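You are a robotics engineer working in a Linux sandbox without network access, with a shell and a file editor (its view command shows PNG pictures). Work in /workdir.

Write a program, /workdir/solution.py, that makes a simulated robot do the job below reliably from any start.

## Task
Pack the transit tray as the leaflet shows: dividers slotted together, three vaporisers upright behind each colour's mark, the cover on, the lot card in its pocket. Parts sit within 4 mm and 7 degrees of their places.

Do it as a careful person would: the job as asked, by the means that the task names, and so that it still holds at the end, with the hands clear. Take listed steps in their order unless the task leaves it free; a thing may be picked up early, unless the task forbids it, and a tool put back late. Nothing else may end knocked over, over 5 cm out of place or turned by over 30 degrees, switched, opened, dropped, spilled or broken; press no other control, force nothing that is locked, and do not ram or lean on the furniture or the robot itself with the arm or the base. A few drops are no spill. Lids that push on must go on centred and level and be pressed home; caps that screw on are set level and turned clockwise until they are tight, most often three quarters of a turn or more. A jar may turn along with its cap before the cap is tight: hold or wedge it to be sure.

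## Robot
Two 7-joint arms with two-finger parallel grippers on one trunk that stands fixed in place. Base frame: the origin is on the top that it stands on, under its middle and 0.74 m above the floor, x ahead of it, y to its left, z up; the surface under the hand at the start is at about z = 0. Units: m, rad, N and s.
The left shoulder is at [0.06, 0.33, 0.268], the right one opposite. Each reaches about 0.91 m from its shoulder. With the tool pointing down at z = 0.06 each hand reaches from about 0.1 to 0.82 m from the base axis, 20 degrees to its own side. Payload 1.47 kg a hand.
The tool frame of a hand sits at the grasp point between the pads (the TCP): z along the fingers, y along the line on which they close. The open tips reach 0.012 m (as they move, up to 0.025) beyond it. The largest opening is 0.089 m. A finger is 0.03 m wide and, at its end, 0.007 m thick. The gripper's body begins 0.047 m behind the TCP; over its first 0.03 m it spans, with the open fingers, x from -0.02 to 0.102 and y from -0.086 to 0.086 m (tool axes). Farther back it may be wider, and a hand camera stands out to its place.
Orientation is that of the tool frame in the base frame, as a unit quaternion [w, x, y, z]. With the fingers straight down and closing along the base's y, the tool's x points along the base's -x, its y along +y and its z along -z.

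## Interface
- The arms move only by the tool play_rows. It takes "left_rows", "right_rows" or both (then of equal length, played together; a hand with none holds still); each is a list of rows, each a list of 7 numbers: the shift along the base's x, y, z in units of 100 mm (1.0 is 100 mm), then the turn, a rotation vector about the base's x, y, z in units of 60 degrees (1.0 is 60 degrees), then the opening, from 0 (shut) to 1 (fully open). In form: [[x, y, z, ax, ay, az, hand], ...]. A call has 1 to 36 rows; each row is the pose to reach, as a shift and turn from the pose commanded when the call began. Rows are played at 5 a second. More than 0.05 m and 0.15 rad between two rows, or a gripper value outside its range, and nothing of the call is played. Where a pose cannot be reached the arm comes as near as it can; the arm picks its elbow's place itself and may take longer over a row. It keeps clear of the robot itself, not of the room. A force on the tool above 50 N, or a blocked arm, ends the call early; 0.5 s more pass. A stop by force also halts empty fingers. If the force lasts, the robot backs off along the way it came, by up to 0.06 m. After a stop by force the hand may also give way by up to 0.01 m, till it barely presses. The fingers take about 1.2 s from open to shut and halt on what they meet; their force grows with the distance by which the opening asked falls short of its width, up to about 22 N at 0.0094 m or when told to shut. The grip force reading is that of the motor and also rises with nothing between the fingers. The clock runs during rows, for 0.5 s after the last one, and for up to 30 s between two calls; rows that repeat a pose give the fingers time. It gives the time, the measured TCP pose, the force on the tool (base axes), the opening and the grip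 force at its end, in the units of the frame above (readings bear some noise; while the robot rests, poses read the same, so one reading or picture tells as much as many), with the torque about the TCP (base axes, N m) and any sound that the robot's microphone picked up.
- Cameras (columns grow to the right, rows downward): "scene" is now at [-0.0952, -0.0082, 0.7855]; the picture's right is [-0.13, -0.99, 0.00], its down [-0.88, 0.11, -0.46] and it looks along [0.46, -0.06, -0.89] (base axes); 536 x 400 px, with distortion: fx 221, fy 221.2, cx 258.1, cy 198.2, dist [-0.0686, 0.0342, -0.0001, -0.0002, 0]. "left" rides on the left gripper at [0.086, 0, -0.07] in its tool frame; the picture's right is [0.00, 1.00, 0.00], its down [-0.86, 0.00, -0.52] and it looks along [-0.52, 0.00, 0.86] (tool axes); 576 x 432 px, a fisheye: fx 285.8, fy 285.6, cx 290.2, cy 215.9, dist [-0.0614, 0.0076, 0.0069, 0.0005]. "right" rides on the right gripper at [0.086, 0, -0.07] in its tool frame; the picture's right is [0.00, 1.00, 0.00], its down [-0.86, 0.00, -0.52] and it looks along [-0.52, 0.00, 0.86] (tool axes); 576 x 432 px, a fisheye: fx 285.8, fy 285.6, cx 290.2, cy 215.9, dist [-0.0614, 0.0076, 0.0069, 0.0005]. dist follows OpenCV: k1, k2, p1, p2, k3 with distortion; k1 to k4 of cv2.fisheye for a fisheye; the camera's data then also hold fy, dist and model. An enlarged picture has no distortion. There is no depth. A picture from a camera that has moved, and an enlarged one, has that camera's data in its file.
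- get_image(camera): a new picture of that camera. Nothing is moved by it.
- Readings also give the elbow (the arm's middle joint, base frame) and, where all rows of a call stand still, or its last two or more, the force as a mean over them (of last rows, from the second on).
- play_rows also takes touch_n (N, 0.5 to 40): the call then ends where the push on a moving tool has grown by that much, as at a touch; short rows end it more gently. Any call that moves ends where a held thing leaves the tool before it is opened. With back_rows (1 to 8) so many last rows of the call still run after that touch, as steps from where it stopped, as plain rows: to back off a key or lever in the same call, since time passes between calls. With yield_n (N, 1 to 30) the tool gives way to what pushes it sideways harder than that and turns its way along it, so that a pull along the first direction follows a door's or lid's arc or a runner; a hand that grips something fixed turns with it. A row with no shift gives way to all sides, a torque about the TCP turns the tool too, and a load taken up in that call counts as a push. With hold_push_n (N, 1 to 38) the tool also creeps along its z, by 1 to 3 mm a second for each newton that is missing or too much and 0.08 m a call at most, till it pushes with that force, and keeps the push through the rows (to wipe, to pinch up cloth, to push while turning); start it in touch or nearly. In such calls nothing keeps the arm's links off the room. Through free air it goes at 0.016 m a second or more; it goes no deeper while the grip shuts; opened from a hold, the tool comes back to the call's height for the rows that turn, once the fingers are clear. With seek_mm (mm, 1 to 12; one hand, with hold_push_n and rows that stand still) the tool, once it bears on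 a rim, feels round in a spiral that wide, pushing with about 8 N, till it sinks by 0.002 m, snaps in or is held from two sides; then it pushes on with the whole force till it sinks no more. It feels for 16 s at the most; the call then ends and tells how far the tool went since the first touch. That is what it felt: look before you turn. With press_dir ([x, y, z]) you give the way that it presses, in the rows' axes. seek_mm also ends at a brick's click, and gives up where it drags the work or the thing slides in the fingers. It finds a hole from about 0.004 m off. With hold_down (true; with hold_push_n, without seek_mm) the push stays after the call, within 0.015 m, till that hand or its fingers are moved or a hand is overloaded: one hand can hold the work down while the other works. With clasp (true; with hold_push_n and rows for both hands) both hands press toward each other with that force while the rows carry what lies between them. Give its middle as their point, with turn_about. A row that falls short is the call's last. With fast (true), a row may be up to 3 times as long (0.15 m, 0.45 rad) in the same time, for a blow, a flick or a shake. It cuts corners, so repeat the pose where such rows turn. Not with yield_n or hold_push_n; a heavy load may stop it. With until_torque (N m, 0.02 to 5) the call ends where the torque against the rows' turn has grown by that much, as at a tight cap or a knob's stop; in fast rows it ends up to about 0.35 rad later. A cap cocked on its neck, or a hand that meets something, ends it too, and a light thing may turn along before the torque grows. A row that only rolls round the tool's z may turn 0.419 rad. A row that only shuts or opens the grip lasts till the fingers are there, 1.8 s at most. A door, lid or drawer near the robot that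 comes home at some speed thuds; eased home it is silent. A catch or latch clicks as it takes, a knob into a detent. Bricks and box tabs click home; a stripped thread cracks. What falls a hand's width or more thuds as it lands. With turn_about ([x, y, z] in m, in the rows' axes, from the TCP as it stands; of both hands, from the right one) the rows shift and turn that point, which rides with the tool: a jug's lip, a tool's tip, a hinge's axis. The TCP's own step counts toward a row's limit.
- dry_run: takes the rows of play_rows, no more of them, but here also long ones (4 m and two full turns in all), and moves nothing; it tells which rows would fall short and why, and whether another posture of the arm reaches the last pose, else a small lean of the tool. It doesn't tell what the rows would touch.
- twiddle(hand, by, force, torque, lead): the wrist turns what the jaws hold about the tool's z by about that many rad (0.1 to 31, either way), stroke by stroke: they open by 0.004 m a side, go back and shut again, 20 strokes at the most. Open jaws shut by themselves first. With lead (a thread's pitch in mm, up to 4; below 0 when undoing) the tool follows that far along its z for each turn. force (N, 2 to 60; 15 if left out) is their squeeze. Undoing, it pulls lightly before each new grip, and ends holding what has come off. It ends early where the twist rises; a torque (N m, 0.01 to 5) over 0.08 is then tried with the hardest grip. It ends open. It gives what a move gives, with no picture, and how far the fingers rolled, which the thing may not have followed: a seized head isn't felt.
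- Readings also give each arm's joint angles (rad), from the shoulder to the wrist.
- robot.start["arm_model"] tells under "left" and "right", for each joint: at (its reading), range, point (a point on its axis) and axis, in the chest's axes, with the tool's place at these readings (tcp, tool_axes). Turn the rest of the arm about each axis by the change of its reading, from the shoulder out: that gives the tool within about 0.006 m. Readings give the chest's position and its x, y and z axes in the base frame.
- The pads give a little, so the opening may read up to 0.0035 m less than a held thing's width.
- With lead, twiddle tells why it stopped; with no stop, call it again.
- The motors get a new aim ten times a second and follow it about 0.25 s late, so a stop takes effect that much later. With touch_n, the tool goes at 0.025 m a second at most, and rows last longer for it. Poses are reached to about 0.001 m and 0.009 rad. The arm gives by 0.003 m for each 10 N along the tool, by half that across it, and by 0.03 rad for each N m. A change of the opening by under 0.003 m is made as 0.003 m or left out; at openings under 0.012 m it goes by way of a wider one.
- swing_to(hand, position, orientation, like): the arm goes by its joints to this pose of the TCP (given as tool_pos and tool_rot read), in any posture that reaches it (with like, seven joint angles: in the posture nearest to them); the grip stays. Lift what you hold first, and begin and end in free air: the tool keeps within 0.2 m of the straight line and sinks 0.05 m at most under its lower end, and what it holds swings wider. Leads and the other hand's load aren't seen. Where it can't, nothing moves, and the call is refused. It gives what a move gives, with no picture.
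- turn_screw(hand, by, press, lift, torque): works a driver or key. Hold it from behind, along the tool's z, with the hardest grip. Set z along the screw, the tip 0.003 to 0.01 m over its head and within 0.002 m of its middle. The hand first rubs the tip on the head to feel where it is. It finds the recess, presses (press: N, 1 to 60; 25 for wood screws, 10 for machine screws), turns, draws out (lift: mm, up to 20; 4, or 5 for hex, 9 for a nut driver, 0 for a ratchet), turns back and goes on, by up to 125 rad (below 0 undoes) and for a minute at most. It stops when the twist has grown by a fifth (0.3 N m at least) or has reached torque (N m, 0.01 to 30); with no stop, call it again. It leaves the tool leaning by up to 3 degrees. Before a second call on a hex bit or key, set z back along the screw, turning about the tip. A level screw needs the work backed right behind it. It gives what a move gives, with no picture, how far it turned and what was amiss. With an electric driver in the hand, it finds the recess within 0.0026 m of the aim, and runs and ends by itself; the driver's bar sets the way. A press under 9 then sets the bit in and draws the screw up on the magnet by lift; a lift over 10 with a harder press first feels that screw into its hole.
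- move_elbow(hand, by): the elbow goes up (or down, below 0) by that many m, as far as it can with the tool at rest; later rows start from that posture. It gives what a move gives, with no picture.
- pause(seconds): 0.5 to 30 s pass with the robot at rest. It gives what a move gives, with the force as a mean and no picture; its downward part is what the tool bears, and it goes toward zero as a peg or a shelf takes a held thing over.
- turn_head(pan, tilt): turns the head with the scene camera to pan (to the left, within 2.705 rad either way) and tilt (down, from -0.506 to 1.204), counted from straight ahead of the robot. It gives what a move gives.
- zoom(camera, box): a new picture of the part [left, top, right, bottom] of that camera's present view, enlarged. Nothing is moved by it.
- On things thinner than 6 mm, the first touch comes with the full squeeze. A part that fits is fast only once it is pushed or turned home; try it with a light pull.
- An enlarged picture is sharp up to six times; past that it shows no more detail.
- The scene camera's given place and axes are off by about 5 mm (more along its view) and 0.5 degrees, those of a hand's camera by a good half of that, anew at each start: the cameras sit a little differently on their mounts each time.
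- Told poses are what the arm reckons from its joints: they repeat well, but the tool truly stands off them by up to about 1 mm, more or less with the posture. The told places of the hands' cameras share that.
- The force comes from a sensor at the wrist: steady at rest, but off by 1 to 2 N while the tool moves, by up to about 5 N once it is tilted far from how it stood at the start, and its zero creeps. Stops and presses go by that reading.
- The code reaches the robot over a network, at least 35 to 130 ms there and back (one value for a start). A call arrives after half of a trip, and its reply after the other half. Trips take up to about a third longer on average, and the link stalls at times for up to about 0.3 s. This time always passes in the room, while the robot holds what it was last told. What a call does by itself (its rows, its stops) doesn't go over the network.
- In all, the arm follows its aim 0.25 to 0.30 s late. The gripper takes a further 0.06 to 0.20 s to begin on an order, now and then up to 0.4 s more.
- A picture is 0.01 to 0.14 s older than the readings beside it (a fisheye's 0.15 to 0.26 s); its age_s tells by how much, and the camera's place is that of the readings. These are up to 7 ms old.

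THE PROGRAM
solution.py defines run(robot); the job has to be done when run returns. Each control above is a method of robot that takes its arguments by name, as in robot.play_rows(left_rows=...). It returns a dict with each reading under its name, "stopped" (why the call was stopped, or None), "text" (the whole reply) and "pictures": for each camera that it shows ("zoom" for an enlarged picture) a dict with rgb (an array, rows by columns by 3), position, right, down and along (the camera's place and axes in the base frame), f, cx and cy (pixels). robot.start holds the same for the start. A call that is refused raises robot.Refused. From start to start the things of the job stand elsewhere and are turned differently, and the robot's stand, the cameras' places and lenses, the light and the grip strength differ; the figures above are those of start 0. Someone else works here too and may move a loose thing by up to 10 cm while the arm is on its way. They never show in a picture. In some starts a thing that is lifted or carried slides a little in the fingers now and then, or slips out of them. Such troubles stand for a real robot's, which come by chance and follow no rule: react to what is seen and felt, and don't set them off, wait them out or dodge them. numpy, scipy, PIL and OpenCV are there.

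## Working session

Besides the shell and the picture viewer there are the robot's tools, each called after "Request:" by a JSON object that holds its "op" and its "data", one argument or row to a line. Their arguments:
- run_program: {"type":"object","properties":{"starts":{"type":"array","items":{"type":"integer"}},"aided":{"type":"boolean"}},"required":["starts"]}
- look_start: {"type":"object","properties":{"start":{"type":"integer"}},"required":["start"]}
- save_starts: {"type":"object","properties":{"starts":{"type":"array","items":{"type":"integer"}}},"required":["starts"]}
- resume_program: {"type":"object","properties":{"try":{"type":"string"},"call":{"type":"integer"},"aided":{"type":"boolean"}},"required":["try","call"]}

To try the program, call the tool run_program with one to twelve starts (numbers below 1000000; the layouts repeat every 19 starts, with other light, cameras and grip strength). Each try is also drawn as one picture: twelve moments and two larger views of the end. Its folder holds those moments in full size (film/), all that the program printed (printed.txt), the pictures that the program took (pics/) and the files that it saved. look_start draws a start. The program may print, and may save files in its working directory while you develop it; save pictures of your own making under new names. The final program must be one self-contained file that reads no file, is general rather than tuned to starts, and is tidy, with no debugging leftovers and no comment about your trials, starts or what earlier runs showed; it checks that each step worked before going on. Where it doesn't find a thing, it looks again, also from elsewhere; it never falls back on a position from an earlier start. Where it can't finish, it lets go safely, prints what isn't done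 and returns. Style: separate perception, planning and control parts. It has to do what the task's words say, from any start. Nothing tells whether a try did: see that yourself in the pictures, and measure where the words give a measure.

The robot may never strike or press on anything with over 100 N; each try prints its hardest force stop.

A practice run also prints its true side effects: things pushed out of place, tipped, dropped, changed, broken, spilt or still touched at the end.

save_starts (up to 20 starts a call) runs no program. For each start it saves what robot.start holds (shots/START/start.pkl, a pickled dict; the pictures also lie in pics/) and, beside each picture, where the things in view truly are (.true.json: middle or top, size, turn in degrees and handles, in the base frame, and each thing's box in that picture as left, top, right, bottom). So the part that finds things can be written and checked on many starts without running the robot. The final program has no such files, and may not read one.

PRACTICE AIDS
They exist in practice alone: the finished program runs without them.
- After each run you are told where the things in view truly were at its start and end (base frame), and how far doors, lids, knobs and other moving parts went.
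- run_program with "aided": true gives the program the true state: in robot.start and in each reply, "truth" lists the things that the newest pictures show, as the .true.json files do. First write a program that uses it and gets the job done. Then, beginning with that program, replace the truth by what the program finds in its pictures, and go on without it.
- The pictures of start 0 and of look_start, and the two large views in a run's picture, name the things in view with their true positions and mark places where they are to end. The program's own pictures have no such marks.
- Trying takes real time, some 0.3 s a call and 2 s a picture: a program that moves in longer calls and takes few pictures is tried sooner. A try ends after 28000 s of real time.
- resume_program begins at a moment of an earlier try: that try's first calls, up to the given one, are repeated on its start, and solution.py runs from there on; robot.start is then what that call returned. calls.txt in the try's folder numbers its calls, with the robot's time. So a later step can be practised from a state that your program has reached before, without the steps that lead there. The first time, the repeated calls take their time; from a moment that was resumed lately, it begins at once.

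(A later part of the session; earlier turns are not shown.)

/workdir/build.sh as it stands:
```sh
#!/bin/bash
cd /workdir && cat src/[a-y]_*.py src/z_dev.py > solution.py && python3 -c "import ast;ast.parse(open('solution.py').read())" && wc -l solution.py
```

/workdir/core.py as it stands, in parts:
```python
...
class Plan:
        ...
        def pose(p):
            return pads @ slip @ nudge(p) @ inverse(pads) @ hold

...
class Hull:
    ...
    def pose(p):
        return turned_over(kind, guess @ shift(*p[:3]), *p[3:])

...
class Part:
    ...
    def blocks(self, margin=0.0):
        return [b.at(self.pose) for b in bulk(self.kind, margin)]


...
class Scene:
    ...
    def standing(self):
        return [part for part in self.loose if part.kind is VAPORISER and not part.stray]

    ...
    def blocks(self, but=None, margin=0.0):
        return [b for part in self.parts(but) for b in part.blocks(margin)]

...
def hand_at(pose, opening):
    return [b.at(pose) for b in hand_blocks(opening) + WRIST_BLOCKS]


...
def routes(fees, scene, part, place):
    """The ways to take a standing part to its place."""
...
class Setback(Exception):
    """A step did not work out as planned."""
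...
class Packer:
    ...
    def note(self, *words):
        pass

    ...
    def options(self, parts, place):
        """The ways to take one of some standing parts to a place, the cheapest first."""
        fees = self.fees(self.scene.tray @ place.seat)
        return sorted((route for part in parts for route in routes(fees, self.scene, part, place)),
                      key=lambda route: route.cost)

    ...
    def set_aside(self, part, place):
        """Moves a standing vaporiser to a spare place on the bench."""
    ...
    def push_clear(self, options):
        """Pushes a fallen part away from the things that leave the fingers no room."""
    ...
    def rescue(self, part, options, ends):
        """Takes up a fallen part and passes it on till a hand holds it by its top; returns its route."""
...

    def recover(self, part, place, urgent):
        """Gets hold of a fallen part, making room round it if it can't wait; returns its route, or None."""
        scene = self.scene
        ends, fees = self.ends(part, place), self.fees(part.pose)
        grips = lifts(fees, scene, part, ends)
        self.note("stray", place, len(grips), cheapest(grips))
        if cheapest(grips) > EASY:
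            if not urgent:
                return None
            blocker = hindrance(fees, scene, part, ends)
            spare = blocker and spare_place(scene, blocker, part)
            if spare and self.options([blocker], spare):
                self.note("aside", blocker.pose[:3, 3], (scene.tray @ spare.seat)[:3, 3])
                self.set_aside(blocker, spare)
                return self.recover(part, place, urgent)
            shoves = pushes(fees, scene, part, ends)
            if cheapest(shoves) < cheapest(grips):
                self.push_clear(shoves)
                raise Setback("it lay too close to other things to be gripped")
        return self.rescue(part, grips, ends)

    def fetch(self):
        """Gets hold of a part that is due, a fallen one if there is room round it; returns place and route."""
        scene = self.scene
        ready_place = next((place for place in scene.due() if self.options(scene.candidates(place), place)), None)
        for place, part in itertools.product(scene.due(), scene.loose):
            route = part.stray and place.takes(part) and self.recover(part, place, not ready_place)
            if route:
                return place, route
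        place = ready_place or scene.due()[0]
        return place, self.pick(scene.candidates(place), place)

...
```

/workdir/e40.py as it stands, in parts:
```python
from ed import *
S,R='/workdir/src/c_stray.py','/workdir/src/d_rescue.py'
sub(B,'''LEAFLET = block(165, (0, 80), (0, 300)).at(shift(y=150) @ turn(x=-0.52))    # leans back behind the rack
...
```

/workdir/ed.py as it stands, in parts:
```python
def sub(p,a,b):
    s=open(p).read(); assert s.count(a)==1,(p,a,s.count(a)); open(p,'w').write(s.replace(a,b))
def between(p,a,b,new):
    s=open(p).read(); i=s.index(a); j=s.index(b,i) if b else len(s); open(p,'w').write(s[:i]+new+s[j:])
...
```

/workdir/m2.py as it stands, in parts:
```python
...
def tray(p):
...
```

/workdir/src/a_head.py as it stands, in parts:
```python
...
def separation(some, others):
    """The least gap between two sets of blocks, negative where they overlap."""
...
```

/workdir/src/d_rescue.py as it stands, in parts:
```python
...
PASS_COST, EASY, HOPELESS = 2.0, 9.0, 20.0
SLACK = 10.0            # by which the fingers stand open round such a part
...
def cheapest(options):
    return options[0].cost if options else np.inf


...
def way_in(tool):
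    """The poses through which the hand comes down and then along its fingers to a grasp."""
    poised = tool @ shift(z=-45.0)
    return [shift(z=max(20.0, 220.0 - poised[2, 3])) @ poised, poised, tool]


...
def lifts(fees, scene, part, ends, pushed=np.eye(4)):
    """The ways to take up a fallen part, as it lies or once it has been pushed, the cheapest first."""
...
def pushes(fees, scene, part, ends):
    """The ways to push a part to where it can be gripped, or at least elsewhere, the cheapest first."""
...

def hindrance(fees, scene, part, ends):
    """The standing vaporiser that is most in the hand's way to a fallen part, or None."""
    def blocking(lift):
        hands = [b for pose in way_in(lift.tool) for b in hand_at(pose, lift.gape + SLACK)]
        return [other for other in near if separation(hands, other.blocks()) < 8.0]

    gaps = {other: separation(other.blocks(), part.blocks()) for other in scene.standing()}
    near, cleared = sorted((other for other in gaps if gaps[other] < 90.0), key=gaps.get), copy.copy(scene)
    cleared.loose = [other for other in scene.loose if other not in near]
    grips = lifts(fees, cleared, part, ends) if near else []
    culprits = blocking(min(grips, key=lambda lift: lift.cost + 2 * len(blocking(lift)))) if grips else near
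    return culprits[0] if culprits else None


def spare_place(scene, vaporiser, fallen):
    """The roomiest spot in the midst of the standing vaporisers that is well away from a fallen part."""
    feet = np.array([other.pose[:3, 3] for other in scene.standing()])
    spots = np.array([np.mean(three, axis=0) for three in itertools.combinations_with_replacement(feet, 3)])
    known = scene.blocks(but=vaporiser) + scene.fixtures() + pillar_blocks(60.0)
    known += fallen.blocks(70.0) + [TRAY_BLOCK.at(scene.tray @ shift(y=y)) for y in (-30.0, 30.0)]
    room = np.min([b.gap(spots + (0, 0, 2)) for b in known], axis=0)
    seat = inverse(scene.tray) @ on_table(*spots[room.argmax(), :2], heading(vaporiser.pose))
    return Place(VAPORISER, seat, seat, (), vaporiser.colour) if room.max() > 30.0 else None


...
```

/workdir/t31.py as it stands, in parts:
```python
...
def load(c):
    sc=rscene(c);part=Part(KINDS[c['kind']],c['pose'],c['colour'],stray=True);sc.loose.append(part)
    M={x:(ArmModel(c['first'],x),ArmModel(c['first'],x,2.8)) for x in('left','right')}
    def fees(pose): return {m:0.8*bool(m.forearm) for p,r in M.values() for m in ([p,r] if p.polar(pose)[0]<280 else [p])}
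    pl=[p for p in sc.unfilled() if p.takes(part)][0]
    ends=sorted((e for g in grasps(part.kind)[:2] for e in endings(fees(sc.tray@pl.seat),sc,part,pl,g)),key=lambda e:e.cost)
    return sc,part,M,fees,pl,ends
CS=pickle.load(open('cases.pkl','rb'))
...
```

```bash
cd /workdir && cat src/a_head.py src/e_arm.py; cat t49.py; cat h6.py; cat resume.py; cat final.py; cat ed.py
```

```text
"""Packs the transit tray: dividers, vaporisers, cover and lot card.

Lengths are in millimetres and angles in radians; poses are 4 x 4 matrices in
the robot's base frame. The frame of a part sits in the middle of its
underside, with x along its long side and z up. The frame of the tray has x
towards the card pocket; its colour marks are on the -y wall.
"""
import copy
import itertools
from collections import namedtuple
from dataclasses import dataclass

import cv2
import numpy as np
from scipy.ndimage import map_coordinates
from scipy.optimize import least_squares
from scipy.spatial.transform import Rotation


# =============================================================================
# Geometry
# =============================================================================

def shift(x=0.0, y=0.0, z=0.0):
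    pose = np.eye(4)
    pose[:3, 3] = x, y, z
    return pose


def turn(x=0.0, y=0.0, z=0.0):
    """The pose that turns by a rotation vector."""
    pose = np.eye(4)
    pose[:3, :3] = cv2.Rodrigues(np.array([x, y, z], float))[0]
    return pose


def nudge(twist):
    """The pose for a shift (three numbers) and a rotation vector (three more)."""
    return shift(*twist[:3]) @ turn(*twist[3:])


def on_table(x, y, yaw, z=0.0):
    return shift(x, y, z) @ turn(z=yaw)


def inverse(pose):
    return np.linalg.inv(pose)


def moved(pose, points):
    return np.asarray(points, float) @ pose[:3, :3].T + pose[:3, 3]


def heading(pose):
    return np.arctan2(pose[1, 0], pose[0, 0])


def wrap(angle):
    return (angle + np.pi) % (2 * np.pi) - np.pi


def rotation_between(start, end):
    """The rotation vector, in base axes, that turns one pose into another."""
    return Rotation.from_matrix(end[:3, :3] @ start[:3, :3].T).as_rotvec()


def distance(a, b):
    return np.linalg.norm(a[:3, 3] - b[:3, 3])


def ramp(value, low, high):
    return np.clip((value - low) / (high - low), 0.0, 1.0)


def around(reach, step):
    """Evenly spaced values from -reach to reach."""
    return np.arange(-int(reach / step), int(reach / step) + 1) * step


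class Box(namedtuple("Box", "pose low high")):
    """A solid block between two corners in the frame of a pose."""

    def at(self, pose):
        return Box(pose @ self.pose, self.low, self.high)

    def lattice(self, count=2):
        axes = [np.linspace(a, b, count) for a, b in zip(self.low, self.high)]
        return moved(self.pose, list(itertools.product(*axes)))

    def gap(self, points):
        """The distance of each point from the block, negative inside it."""
        local = moved(inverse(self.pose), points)
        beyond = np.maximum(self.low - local, local - self.high)
        return np.linalg.norm(np.maximum(beyond, 0), axis=1) + np.minimum(beyond.max(1), 0)

    def entry(self, eye, points):
        """How far along the way from the eye to each point the block begins; inf off its side."""
        back = inverse(self.pose)
        start = moved(back, eye)
        ray = moved(back, points) - start
        ray[ray == 0] = 1e-9
        first, second = (self.low - start) / ray, (self.high - start) / ray
        enter, leave = np.minimum(first, second).max(1), np.maximum(first, second).min(1)
        return np.where((enter < leave) & (leave > 0), enter, np.inf)


def block(x, y, z):
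    """A Box from three ranges; a single number stands for a range about zero."""
    ranges = np.array([(-r, r) if np.isscalar(r) else r for r in (x, y, z)], float)
    return Box(np.eye(4), ranges[:, 0], ranges[:, 1])


def hidden(points, eye, boxes):
    out = np.zeros(len(points), bool)
    for box in boxes:
        out |= box.entry(eye, points) < 1
    return out


def separation(some, others):
    """The least gap between two sets of blocks, negative where they overlap."""
    def measures(boxes):
        return (np.array([moved(b.pose, (b.low + b.high) / 2) for b in boxes]),
                np.array([b.pose[:3, :3].T for b in boxes]), np.array([(b.high - b.low) / 2 for b in boxes]))

    if not some or not others:
        return np.inf
    (p, u, a), (q, v, b) = measures(some), measures(others)
    u, v = np.broadcast_arrays(u[:, None], v[None])
    crossed = np.cross(u[:, :, :, None], v[:, :, None]).reshape(len(p), len(q), 9, 3)
    ways = np.concatenate([u, v, crossed / np.maximum(np.linalg.norm(crossed, axis=-1), 1e-3)[..., None]], 2)
    gaps = (abs(ways @ (p[:, None] - q[None])[..., None]) - abs(ways @ u.swapaxes(2, 3)) @ a[:, None, :, None]
            - abs(ways @ v.swapaxes(2, 3)) @ b[None, :, :, None])[..., 0]
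    return np.where(np.linalg.norm(ways, axis=-1) > 0.99, gaps, -np.inf).max(2).min()
# =============================================================================
# Control: one arm
# =============================================================================

class Setback(Exception):
    """A step did not work out as planned."""


class Arm:
    """Moves one arm by absolute poses and takes pictures with its camera."""

    def __init__(self, robot, side):
        self.robot, self.side = robot, side
        self.plain, self.rolled_over = ArmModel(robot.start, side), ArmModel(robot.start, side, 2.8)
        self.model = self.plain
        self.reply = robot.start
        self.aim, self.opening = self.pose, min(self.width, FULL_OPENING)
        self.mount, self.calibrated = CAMERA_MOUNT, False
        self.lens = Lens(robot.start["pictures"][side])
        self.bench = bench_colour(robot.start["pictures"][side]["rgb"])

    def reading(self, name):
        return np.array(self.reply[f"{self.side}_{name}"], float)

    @property
    def pose(self):
        pose = shift(*1000 * self.reading("tool_pos"))
        pose[:3, :3] = Rotation.from_quat(np.roll(self.reading("tool_rot"), -1)).as_matrix()
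        return pose

    @property
    def width(self):
        return 1000 * float(self.reading("grip_width"))

    def rows(self, poses):
        """Rows for some poses, counted from the pose that is commanded now."""
        rows, before = [], np.zeros(3)
        for pose in poses:
            spin = rotation_between(self.aim, pose)
            other_way = spin * (1 - 2 * np.pi / max(np.linalg.norm(spin), 1e-9))
            before = min(spin, other_way, key=lambda s: np.linalg.norm(s - before))
            rows.append([*(pose[:3, 3] - self.aim[:3, 3]) / 100, *before / np.radians(60),
                         self.opening / FULL_OPENING])
        return {f"{self.side}_rows": np.array(rows).tolist()}

    def follow(self, poses, touch=None):
        """Plays a path; returns why it was stopped, or None."""
        options = {"touch_n": touch} if touch else {}
        for first in range(0, len(poses), 36):
            stretch = poses[first:first + 36]
            self.reply = self.robot.play_rows(**self.rows(stretch), **options)
            if self.reply["stopped"]:
                self.aim = self.pose
                return self.reply["stopped"]
            self.aim = stretch[-1]
            if not touch and distance(self.aim, self.pose) > 1.3:
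                self.aim = self.pose
        return None

    def move(self, pose, direct=False, touch=None):
        """Goes to a pose through free air; with touch, it feels for what may be in the way."""
        stopped = self.follow(self.model.path(self.aim, pose, direct), touch)
        if stopped or distance(self.pose, pose) > 8.0:
            raise Setback(f"the {self.side} arm was held up: {stopped}")

    def lower(self, line, start, end, care, touch):
        """Feels its way down through the poses line(height); returns the height that it reaches."""
        stopped = self.follow([line(z) for z in descent(start, end, care)], touch)
        height = (self.pose[:3, 3] - line(0.0)[:3, 3]) @ (line(1.0)[:3, 3] - line(0.0)[:3, 3])
        if stopped:
            self.aim = line(height)
        return height

    def rise(self, z):
        if self.aim[2, 3] < z - 1.0:
            self.move(shift(z=z - self.aim[2, 3]) @ self.aim)

    def retreat(self, z):
        """Lifts the hand clear of the things and then on to a height, as far as the arm allows."""
        self.rise(CLEAR_Z)
        if self.aim[2, 3] < z - 1.0:
            self.follow(self.model.path(self.aim, self.model.overhead(self.aim, z)))

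    def swing(self, pose, model):
        """Goes to a pose high over the things, by the joints or else along a path."""
        like = model.posture(pose)
        if like is None:
            return False
        try:
            self.reply = self.robot.swing_to(
                hand=self.side, position=(pose[:3, 3] / 1000).tolist(),
                orientation=np.roll(Rotation.from_matrix(pose[:3, :3]).as_quat(), 1).tolist(),
                like=np.clip(like, *model.limits.T).tolist())
            self.aim = pose
        except self.robot.Refused:
            if self.reaches([pose]):
                self.follow(self.model.path(self.aim, pose))
        self.model = self.rolled_over if self.reading("joint angles")[4] > 1.8 else self.plain
        arrived = not self.reply["stopped"] and distance(pose, self.pose) < 3.0
        if not arrived:
            self.aim = self.pose
        return arrived

    def travel(self, pose, model=None):
        """Brings the hand to a pose over the things; False if it is out of reach."""
        model = model or self.plain
        turned = abs(model.roll(pose) - model.roll(self.aim))
        if distance(self.aim, pose) > 70.0 or turned > 0.5 or model is not self.model:
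            self.retreat(TRAVEL_Z)
            if not self.swing(model.overhead(pose, TRAVEL_Z), model):
                return False
        if distance(self.aim, pose) < 0.5 and np.linalg.norm(rotation_between(self.aim, pose)) < 0.005:
            return True
        if not self.reaches([pose]):
            return False
        self.move(pose)
        return True

    def reaches(self, poses, direct=False):
        """Whether the arm, from its present posture, can go through some poses in turn."""
        rows = []
        for start, end in zip([self.aim] + poses, poses):
            rows += self.model.path(start, end, direct)[::-1][::5][::-1]
        return "every row is in reach" in self.robot.dry_run(**self.rows(rows[:36]))["text"]

    def grip(self, opening):
        self.opening = opening
        self.reply = self.robot.play_rows(**self.rows([self.aim] * 2))

    def close_on(self, width, askew=0.0):
        """Shuts the fingers on something of a known width, or opens them again."""
        opening = self.opening
        self.grip(0.0)
        if not -1.0 < self.width - width < 2.0 + askew:
            self.grip(opening)
            raise Setback("the fingers missed it")

    def take(self, pose, width, askew=0.0):
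        """Feels its way along the fingers to a pose and grips there; backs off if that fails."""
        start = self.aim
        try:
            short = self.lower(lambda z: pose @ shift(z=-z), distance(start, pose), -0.5, (8.0, 2.0), 2.5)
            if short > 3.5:
                raise Setback("the fingers met something before it")
            if self.reply["stopped"]:       # the tips come forward as they shut
                self.move(self.aim @ shift(z=fingertip(self.opening) - fingertip(width) - 0.1), True)
            self.close_on(width, askew)
        except Setback:
            self.move(start, True)
            raise

    def look(self, points=None, lowest=400):
        """A wide view, or one that is enlarged on those of some points above a pixel row."""
        self.reply = self.robot.pause(seconds=0.5)
        if points is None:
            picture = self.robot.get_image(camera=self.side)["pictures"][self.side]
            self.bench = bench_colour(picture["rgb"])
        else:
            pixels = self.lens.project(moved(inverse(self.pose @ self.mount), points))
            pixels[:, 1] = np.minimum(pixels[:, 1], lowest)
            low, high = pixels.min(0) - 5, pixels.max(0) + 5
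            half = np.clip((high - low).max() / 2, 48, self.lens.size[1] / 2)
            middle = np.clip((low + high) / 2, half, self.lens.size - half)
            box = np.rint([*middle - half, *middle + half]).astype(int).tolist()
            picture = self.robot.zoom(camera=self.side, box=box)["pictures"]["zoom"]
        axes = Rotation.from_matrix(np.transpose([picture[k] for k in ("right", "down", "along")]))
        tool = self.pose
        tool[:3, :3] = axes.as_matrix() @ CAMERA_MOUNT[:3, :3].T
        return View(picture, tool, self.width, self.mount, self.bench)


from t31 import *
for i in map(int,sys.argv[1:]):
    sc,part,M,fees,pl,ends=load(CS[i]);o=[i,str(pl)];t=time.time()
    for _ in range(6):
        L=lifts(fees(part.pose),sc,part,ends);o.append('%.1f'%cheapest(L))
        if cheapest(L)<=EASY: break
        b=hindrance(fees(part.pose),sc,part,ends);sp=b and spare_place(sc,b,part)
        if not sp: o.append('no blocker' if not b else 'no spot');break
        n=len(routes(fees(sc.tray@sp.seat),sc,b,sp));o+=[b.pose[:2,3].round(),'->',(sc.tray@sp.seat)[:2,3].round(),'routes',n];b.pose=sc.tray@sp.seat
    print(*o,'%.0fs'%(time.time()-t),flush=True)
MORE = 2
def RESUME_HOOK(P):
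    n = len(P.scene.packed()); surveyed = False
    while len(P.scene.packed()) < n + MORE and P.scene.unfilled():
        if not P.persist(P.scene.due()[0], P.transfer, surveyed): print("not done:", P.scene.due()[0]); return
        surveyed = True
    print("packed", len(P.scene.packed()))
"""usage: resume.py RUN (pK | CALL) [hook.py] -> builds solution.py to resume at place K or at a call"""
import sys,pickle,base64,subprocess,numpy as np,os
run,k=sys.argv[1],sys.argv[2];R=pickle.load(open(f'runs/{run}/rec.pkl','rb'))
first=[r for r in R if r['tag']=='first'][0]['start']
if k[0]=='p': r=[r for r in R if r['tag']=='state' and sum(r['state']['filled'])==int(k[1:])][0];call=r['call']
else:
    call=int(k);r=[r for r in R if 'state' in r and r['call']<=call][-1]
    for d in r['state']['arms'].values(): d.pop('aim')
def plain(x):
    if isinstance(x,dict): return {a:plain(b) for a,b in x.items()}
    if isinstance(x,(list,tuple)): return [plain(a) for a in x]
    return x.tolist() if isinstance(x,(np.ndarray,np.generic)) else x
subprocess.run('./build.sh');s=open('solution.py').read()
s=s.replace('RESUME = ""','RESUME = "%s"'%base64.b64encode(pickle.dumps((plain(r['state']),plain(first),call))).decode())
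if len(sys.argv)>3: s+='\n'+open(sys.argv[3]).read()
open('solution.py','w').write(s);print('resume at call',call)
"""builds the final solution.py: the sources without the recorder's calls"""
import glob,re,ast,sys
s='\n\n\n'.join(open(f).read().strip('\n') for f in sorted(glob.glob('/workdir/src/[a-y]_*.py')))+'\n'
s=s.replace('''    def note(self, *words):
        pass

''','')
s=re.sub(r'^ *self\.note\(.*\)\n','',s,flags=re.M)
assert 'note(' not in s
ast.parse(s)
open(sys.argv[1] if len(sys.argv)>1 else '/workdir/solution.py','w').write(s)
print(len(s.split('\n')),'lines; long:',[(k+1,len(l)) for k,l in enumerate(s.split('\n')) if len(l)>120])
T=ast.parse(s)
for f in ast.walk(T):
    if isinstance(f,ast.FunctionDef):
        st={n.id for n in ast.walk(f) if isinstance(n,ast.Name) and isinstance(n.ctx,ast.Store)}|{a.arg for a in f.args.args}
        ld={n.id for n in ast.walk(f) if isinstance(n,ast.Name) and isinstance(n.ctx,ast.Load)}
        if st-ld-{'_','self'}: print('unused in',f.name,st-ld-{'_','self'})
names=[n.name for n in ast.walk(T) if isinstance(n,(ast.FunctionDef,ast.ClassDef))]+[t.id for n in T.body if isinstance(n,ast.Assign) for x in n.targets for t in ast.walk(x) if isinstance(t,ast.Name)]
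print('once:',[n for n in names if len(re.findall(r'\b%s\b'%n,s))<2])
def sub(p,a,b):
    s=open(p).read(); assert s.count(a)==1,(p,a,s.count(a)); open(p,'w').write(s.replace(a,b))
def between(p,a,b,new):
    s=open(p).read(); i=s.index(a); j=s.index(b,i) if b else len(s); open(p,'w').write(s[:i]+new+s[j:])
A,B,C,D,E,F,Z=['/workdir/src/'+n for in_ in [0] for n in 'a_head.py b_shapes.py c_see.py d_plan.py e_arm.py f_job.py z_dev.py'.split()]
```

```bash
cd /workdir && cat t31.py && cat t33.py | head -40 && python3 - <<'E'
import pickle
C=pickle.load(open('cases.pkl','rb'));print(len(C))
E
```

```text
from dev import *
def load(c):
    sc=rscene(c);part=Part(KINDS[c['kind']],c['pose'],c['colour'],stray=True);sc.loose.append(part)
    M={x:(ArmModel(c['first'],x),ArmModel(c['first'],x,2.8)) for x in('left','right')}
    def fees(pose): return {m:0.8*bool(m.forearm) for p,r in M.values() for m in ([p,r] if p.polar(pose)[0]<280 else [p])}
    pl=[p for p in sc.unfilled() if p.takes(part)][0]
    ends=sorted((e for g in grasps(part.kind)[:2] for e in endings(fees(sc.tray@pl.seat),sc,part,pl,g)),key=lambda e:e.cost)
    return sc,part,M,fees,pl,ends
CS=pickle.load(open('cases.pkl','rb'))
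if __name__=='__main__':
  for i,c in enumerate(CS):
    if len(sys.argv)>1 and str(i) not in sys.argv[1:]: continue
    sc,part,M,fees,pl,ends=load(c);t=time.time();L=lifts(fees(part.pose),sc,part,ends)
    o='%2d %-16s %-16s %s up %s n=%d'%(i,c['name'],pl,middle_of(part.kind,part.pose).round(),part.pose[2,:3],len(L))
    if L:
        l=L[0];tool=l.tool
        o+=' %s w%.0f g%.0f c%.1f tilt %.0f tips %s dir %s'%(l.model.side,l.grasp.width,l.gape,l.cost,np.degrees(np.arccos(min(1,-tool[2,2]))),moved(l.grasp.pose,(0,0,FINGERTIP)).round(),l.grasp.pose[:3,2])
    print(o,'%.0fs'%(time.time()-t),flush=True)
from t31 import *
ims=[]
for i in map(int,sys.argv[2:]):
    sc,part,M,fees,pl,ends=load(CS[i]);t=time.time();G=pushes(fees(part.pose),sc,part,ends)
    o=[i,pl,len(G),'%.0fs'%(time.time()-t),*( (G[0].model.side,'%.1f'%G[0].cost,'dir',G[0].tool[:3,2],'way',G[0].way.round()) if G else ())]
    im=np.full((360,360,3),255,np.uint8);c=middle_of(part.kind,part.pose)
    def draw(bs,col):
        for b in bs:
            p=b.lattice();cv2.polylines(im,[cv2.convexHull(np.int32(np.c_[180-(p[:,1]-c[1])*1.1,180-(p[:,0]-c[0])*1.1]))],True,col,1,cv2.LINE_AA)
    draw(sc.blocks(but=part)+sc.fixtures()+pillar_blocks(),(90,90,90));draw(part.blocks(),(0,0,255));cv2.putText(im,str(i),(3,16),0,0.6,(0,0,0),1)
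    if G:
        draw([b.at(shift(*G[0].way)) for b in part.blocks()],(0,160,0));draw(hand_at(G[0].tool,0)[:2],(255,0,0));part.pose=shift(*G[0].way)@part.pose
        L=lifts(fees(part.pose),sc,part,ends);o+=['then',len(L),'%.1f'%L[0].cost if L else '']
    print(*o,flush=True);ims.append(im)
cv2.imwrite(sys.argv[1],np.hstack(ims))
86
```

```bash
cd /workdir && python3 - <<'E'
from ed import *
R='/workdir/src/d_rescue.py'
between(R,'def hindrance(','def spare_place(','''def hindrance(fees, scene, part, ends, present):
    """The standing vaporiser that is most in the way of a grasp that is cheaper than the present one, or None."""
    def blocking(lift):
        hands = [b for pose in way_in(lift.tool) for b in hand_at(pose, lift.gape + SLACK)]
        return [other for other in near if separation(hands, other.blocks()) < 8.0]

    gaps = {other: separation(other.blocks(), part.blocks()) for other in scene.standing()}
    near, cleared = sorted((other for other in gaps if gaps[other] < 90.0), key=gaps.get), copy.copy(scene)
    cleared.loose = [other for other in scene.loose if other not in near]
    better = [lift for lift in lifts(fees, cleared, part, ends) if lift.cost < present - 1.0] if near else []
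    culprits = blocking(min(better, key=lambda lift: lift.cost + 2 * len(blocking(lift)))) if better else []
    return culprits[0] if culprits else None


''')
sub(R,'''    known += fallen.blocks(70.0) + [''','''    known += fallen.blocks(80.0) + [''')
between(F,'    def recover(','    def fetch(','''    def make_room(self, part, ends, present):
        """Sets aside a vaporiser that keeps the hand from a fallen part, or else pushes that part elsewhere."""
        scene, fees = self.scene, self.fees(part.pose)
        blocker = hindrance(fees, scene, part, ends, present)
        spare = blocker and spare_place(scene, blocker, part)
        if spare and self.options([blocker], spare):
            self.note("aside", blocker.pose[:3, 3], (scene.tray @ spare.seat)[:3, 3])
            self.set_aside(blocker, spare)
            return True
        shoves = pushes(fees, scene, part, ends)
        if cheapest(shoves) < present:
            self.push_clear(shoves)
            raise Setback("it lay too close to other things to be gripped")
        return False

    def recover(self, part, place, urgent):
        """Gets hold of a fallen part, making room round it if it can't wait; returns its route, or None."""
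        ends = self.ends(part, place)
        for _ in range(5):
            grips = lifts(self.fees(part.pose), self.scene, part, ends)
            self.note("stray", place, len(grips), cheapest(grips))
            if cheapest(grips) > EASY and not urgent:
                return None
            if cheapest(grips) <= EASY or not self.make_room(part, ends, cheapest(grips)):
                return self.rescue(part, grips, ends)
        raise Setback("there is no room round it")

''')
E
./build.sh; cat > t49.py <<'E'
from t31 import *
for i in map(int,sys.argv[1:]):
    sc,part,M,fees,pl,ends=load(CS[i]);o=[i,CS[i]['name'],str(pl)];t=time.time()
    for _ in range(6):
        L=lifts(fees(part.pose),sc,part,ends);o.append('%.1f'%cheapest(L))
        if cheapest(L)<=EASY: break
        b=hindrance(fees(part.pose),sc,part,ends,cheapest(L));sp=b and spare_place(sc,b,part)
        if not sp: o+=['no blocker' if not b else 'no spot','push %.1f'%cheapest(pushes(fees(part.pose),sc,part,ends))];break
        n=len(routes(fees(sc.tray@sp.seat),sc,b,sp));o+=[b.pose[:2,3].round(),'->',(sc.tray@sp.seat)[:2,3].round(),'routes',n];b.pose=sc.tray@sp.seat
    print(*o,'%.0fs'%(time.time()-t),flush=True)
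E
(python3 t49.py 73 7 79 40 &  python3 t49.py 10 61 ; wait)
```

```text
2575 solution.py
73 028_start17@301 short divider inf [ 351. -110.] -> [200.  15.] routes 38 8.3 2s
7 021_start0@527 pink vaporiser inf [388.  80.] -> [346. 192.] routes 46 3.6 6s
79 028_start3@423 pink vaporiser inf [272. 225.] -> [421. 126.] routes 44 7.8 4s
10 021_start9@147 long divider inf no blocker push 25.7 17s
40 027_start5@470 pink vaporiser inf [218.  92.] -> [428. 115.] routes 48 inf [152. 100.] -> [398. 179.] routes 56 3.0 8s
61 028_start14@543 short divider inf no blocker push 7.8 12s
```

```bash
cd /workdir && python3 t33.py v/x.png 10 61; python3 t31.py 10 61
```

```text
10 long divider 76 13s left 25.7 dir [-0.  0. -1.] way [ 3. 26.  0.] then 0 
61 short divider 35 10s right 7.8 dir [ 0.    0.2  -0.98] way [ -0. -44.   0.] then 8 6.5
10 021_start9@147   long divider     [303. -72.  13.] up [ 0.01 -0.87 -0.48] n=0 1s
61 028_start14@543  short divider    [ 436. -297.   21.] up [-0. -1. -0.] n=0 1s
```

View /workdir/v/x.png

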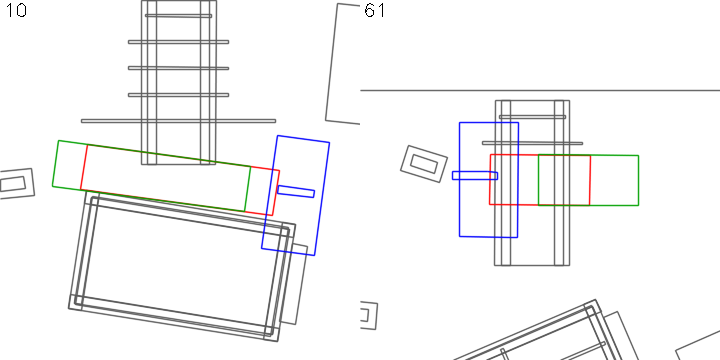

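```bash
cd /workdir && cp -r src v/src_c10 && python3 resume.py 028_start17 301 h6.py && ls runs | tail -20
```

```text
2575 solution.py
resume at call 301
026_start14
027_start1
027_start13
027_start15
027_start21
027_start4
027_start5
027_start6
027_start9
028_start0
028_start13
028_start14
028_start16
028_start17
028_start26
028_start3
028_start30
029_start17
030_start17
031_start17
```

Request:
{"op": "resume_program", "data": {
  "try": "028_start17",
  "call": 301
}}

```text
start 17: the program ran to its end; ended at 1132 s after 326 calls; force stops 0; side effects: none; picture: runs/032_start17/film.png
truly, at the start (base frame, m): transit tray middle [0.279, -0.306, 0.019], turned -98.0 degrees; long divider middle [0.382, -0.27, 0.027], turned -90.0 degrees; long divider middle [0.406, -0.27, 0.027], turned -90.0 degrees; short divider middle [0.43, -0.27, 0.027], turned -90.0 degrees; short divider middle [0.454, -0.27, 0.027], turned -90.0 degrees; short divider middle [0.478, -0.27, 0.027], turned -90.0 degrees; lot card middle [0.502, -0.27, 0.03], turned -90.0 degrees; pink vaporiser middle [0.497, -0.059, 0.055], turned -106.0 degrees; pink vaporiser middle [0.353, -0.047, 0.055], turned -77.0 degrees; pink vaporiser middle [0.124, 0.045, 0.055], turned -100.0 degrees; orange vaporiser middle [0.411, -0.025, 0.055], turned -119.0 degrees; orange vaporiser middle [0.104, -0.232, 0.055], turned -73.0 degrees; orange vaporiser middle [0.241, -0.071, 0.055], turned 175.0 degrees; white vaporiser middle [0.246, -0.151, 0.055], turned -52.0 degrees; white vaporiser middle [0.463, -0.171, 0.055], turned -87.0 degrees; white vaporiser middle [0.351, -0.11, 0.055], turned -105.0 degrees
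truly, at the end (base frame, m): transit tray middle [0.279, -0.312, 0.019], turned -99.0 degrees; long divider middle [0.294, -0.308, 0.027], turned -99.0 degrees; long divider middle [0.266, -0.303, 0.027], turned -99.0 degrees; short divider middle [0.28, -0.306, 0.027], turned -9.0 degrees; short divider middle [0.273, -0.347, 0.027], turned -9.0 degrees; short divider middle [0.286, -0.264, 0.027], turned -9.0 degrees; lot card middle [0.494, -0.277, 0.03], turned -93.0 degrees; pink vaporiser middle [0.497, -0.059, 0.055], turned -106.0 degrees; pink vaporiser middle [0.353, -0.047, 0.055], turned -77.0 degrees; pink vaporiser middle [0.124, 0.045, 0.055], turned -100.0 degrees; orange vaporiser middle [0.411, -0.025, 0.055], turned -119.0 degrees; orange vaporiser middle [0.104, -0.232, 0.055], turned -73.0 degrees; orange vaporiser middle [0.241, -0.071, 0.055], turned 175.0 degrees; white vaporiser middle [0.246, -0.151, 0.055], turned -52.0 degrees; white vaporiser middle [0.463, -0.171, 0.055], turned -87.0 degrees; white vaporiser middle [0.2, 0.016, 0.055], turned -108.0 degrees
short divider: it has slipped from the fingers
short divider: it has slipped from the fingers
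packed 5
```

```bash
cd /workdir && cat runs/032_start17/log.txt | cut -c1-220 | head -120
```

```text
[ 329  578.4] survey 8 tray [ 279.6 -300.6  -97.7] s(476,-270) l(500,-270) c(338,-538) p(498,-59) p(352,-46) p(124,46) o(411,-24) o(242,-71) o(104,-230) w(464,-171) w(351,-110) w(246,-150) t(298,7) t(440,-88) t(301,-158)
[ 354  630.1] seek  short divider 4 mid [ 387.5 -163.5    1.1] z [0.43, -0.9, 0.0] from guess 2 mm 5 deg q 0.99
[ 354  630.1] ===== short divider
[ 354  630.1] stray short divider 0 inf
[ 359  641.8] route right 2.8 cost 0.9 w 2.6 grasp [ 476.3 -270.1   89.8] tilt 0 
[ 362  645.2] examine  short divider [ 476.7 -269.8  -90.2] moved [0.4 0.3 0. ] q 0.92
[ 365  654.0] gripped 2.4 24.4 [-0.8  0.2  0. ]
[ 369  661.0] sight hold [-0.2  0.5 -0.   0.  -0.   0.1] q 0.72 tray [ 0.4  0.8 -0. ] q 0.75
[ 373  667.0] sight hold [-0.1 -0.1 -0.  -0.  -0.   0. ] q 0.73 tray [-0.1  0.1 -0. ] q 0.69
[ 376  674.0]   toe  at [-1.9  0.1 13.6  0.1  6.5  0.2] F [-0.6  0.1 -0.1] T [ 1.4 -9.9  2. ] w 2.4
[ 377  675.4]   slid  at [ 0.1 -0.1 13.7  0.2  6.8  0.3] F [-3.2  1.1  1.1] T [ 7.1 -0.   6. ] w 2.4
[ 378  678.1]   heel  at [ 1.9  0.1  8.3 -0.1  0.2 -0.3] F [-3.   0.9  0.7] T [ 5.8 -5.3 -1. ] w 2.4
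[ 379  680.5]   lowered  at [ 0.1  0.4  0.2  0.2  0.2 -0.1] F [-0.4  1.7  0.4] T [  6.1 -15.3  -7. ] w 2.4
[ 384  692.6] pressed True 0.2 [-0.3 -0.3  1. ]
[ 387  695.3] confirm [-0.9 -0.2 -0.6] q 0.89
[ 387  695.3] ===== short divider
[ 387  695.3] stray short divider 0 inf
[ 387  695.3] aside [ 351.2 -109.6    0. ] [200.   15.1   0. ]
[ 392  705.7] route right 0.0 cost 0.1 w 10.6 grasp [ 351.2 -109.6   72.2] tilt 0 
[ 395  708.5] examine white vaporiser [ 351.  -110.3   75.7] moved [-0.3 -0.8  3.6] q 0.91
[ 398  714.5] gripped 10.8 28.3 [-0.2 -0.3  0.1]
[ 408  732.4] examine white vaporiser [199.7  15.7  72.4] moved [-0.3  0.6  0.2] q 0.89
[ 408  732.4] stray short divider 5 8.4
[ 413  739.2] lift right 0.0 cost 8.4 w 46.0 gape 46.0 at [ 394.5 -160.2   25.5] z 23 tilt 0 tips [ 7.7 -2.7 23. ] dir [-0. -1.  0.]
[ 417  754.9] gripped 46.0 26.8 [-1.3  0.3  3.1]
[ 420  760.8] exchange cost 3.1 w 2.6 tips [-31.6   0.   21. ] dir [0. 0. 1.] giver [329.5 -17.2 326.9] [-0.   0.7 -0.7] taker [-0.  -0.7 -0.7]
[ 421  763.0] STOP swing_to stopped (right hand): the held thing left the tool; the commanded pose is now the measured one
[ 421  763.0] SOUND ['heard: thud']
[ 421  763.0] SETBACK it has slipped from the fingers
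[ 449  797.2] survey 8 tray [ 280.5 -300.9  -97.8] l(501,-270) c(338,-538) p(498,-59) p(353,-47) p(124,46) o(411,-24) o(241,-71) o(103,-231) w(464,-171) w(200,16) w(246,-150) t(298,7) t(440,-88) t(301,-158)
[ 474  848.5] seek  short divider 4 mid [ 396.5 -184.7    1.3] z [-0.43, 0.9, -0.01] from guess 2 mm 4 deg q 1.00
[ 474  848.5] ===== short divider
[ 474  848.5] stray short divider 2 8.4
[ 480  863.4] lift left 0.0 cost 8.4 w 46.0 gape 46.0 at [ 389.6 -188.  -154.7] z 23 tilt 0 tips [ 7.7 -2.7 23. ] dir [-0. -1.  0.]
[ 484  877.8] gripped 46.0 27.0 [-0.1 -0.2  3.3]
[ 487  883.7] exchange cost 7.1 w 2.6 tips [-26.7   0.   18.9] dir [0.7 0.  0.7] giver [379.8  26.1 318.9] [ 0.  -0.7 -0.7] taker [ 0.   0.7 -0.7]
[ 487  883.7] REFUSED swing_to it found no way there; nothing moved
[ 489  889.4] STOP play_rows stopped in row 17 (left hand): the held thing left the tool; the commanded pose is now the measured one
[ 489  889.4] SETBACK it has slipped from the fingers
[ 517  924.6] survey 8 tray [ 280.5 -300.9  -97.8] l(501,-270) c(338,-538) p(498,-59) p(352,-47) p(124,46) o(103,-230) o(240,-71) o(411,-25) w(463,-171) w(200,17) w(246,-150) t(301,-158) t(297,8) t(439,-88)
[ 541  972.6] seek  short divider 4 mid [ 389.2 -217.3   14.3] z [0.34, 0.74, -0.58] from guess 1 mm 4 deg q 0.92
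[ 541  972.6] ===== short divider
[ 541  972.6] stray short divider 1 15.3
[ 546  989.9] lift right 0.0 cost 15.3 w 2.6 gape 14.9 at [ 417.6 -249.1   -6.4] z 38 tilt 26 tips [-30.8   0.   15.8] dir [0.4 0.  0.9]
[ 550 1004.4] gripped 11.6 27.8 [-1.9  1.   6. ]
[ 553 1010.3] exchange cost 3.1 w 2.6 tips [25.1  0.  16.7] dir [-0.9  0.   0.4] giver [310.  -43.5 319.7] [ 0.   0.7 -0.7] taker [-0.  -0.7 -0.7]
[ 569 1031.1] seek  short divider 3 mid [310.2   5.9 306.9] z [-0.0, 0.4, -0.92] from guess 1 mm 1 deg q 0.88
[ 573 1041.4] gripped 2.4 [-0.2 -0.4  0.4] [-1.4 -0.5  0.2]
[ 576 1048.5] exchange cost 0.8 w 2.6 tips [ 0. -0. 29.] dir [ 0. -0. -1.] giver [310.   32.6 337. ] [ 0.  -0.8 -0.6] taker [ 0.   0.8 -0.6]
[ 592 1069.7] seek  short divider 3 mid [309.7  -7.1 306.9] z [0.0, -0.83, 0.55] from guess 1 mm 0 deg q 0.95
[ 596 1079.7] gripped 2.4 [-1.2 -0.2  0.4] [-0.2 -0.4  0.6]
[ 599 1085.4] REFUSED swing_to it found no way there; nothing moved
[ 607 1096.0] sight hold [ 0.5 -0.2 -0.  -0.  -0.  -0.1] q 0.81 tray [ 4.5 -0.8 -1.1] q 0.83
[ 611 1102.0] sight hold [ 0.  -0.2 -0.  -0.   0.   0.2] q 0.63 tray [-0.3  0.1 -0. ] q 0.84
[ 614 1109.2]   toe STOP at [-1.4 -0.2 15.4  0.1  6.2 -0.1] F [ 1.9 -0.2  0.4] T [ 2.6 15.6  0. ] w 2.4
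[ 615 1110.7]   slid  at [ 1.4 -0.5 16.3  0.1  6.2 -0.1] F [ 0.8  0.  -0.2] T [-3.  12.7  1. ] w 2.4
[ 616 1113.3]   heel  at [ 1.6 -0.4 11.3 -0.3 -0.   0. ] F [ 1.2 -0.  -0. ] T [ 0.2 18.2  1. ] w 2.4
[ 617 1115.8]   lowered  at [ 0.1 -0.4 -0.  -0.1 -0.   0.2] F [ 1.4  0.  -0.1] T [-1.3 21.1  0. ] w 2.4
[ 622 1128.7] pressed True -0.1 [-1.1  0.8  0.8]
[ 625 1131.4] confirm [ 0.2  0.1 -0.2] q 1.00
[ 625 1131.4] end; real 891 s
```

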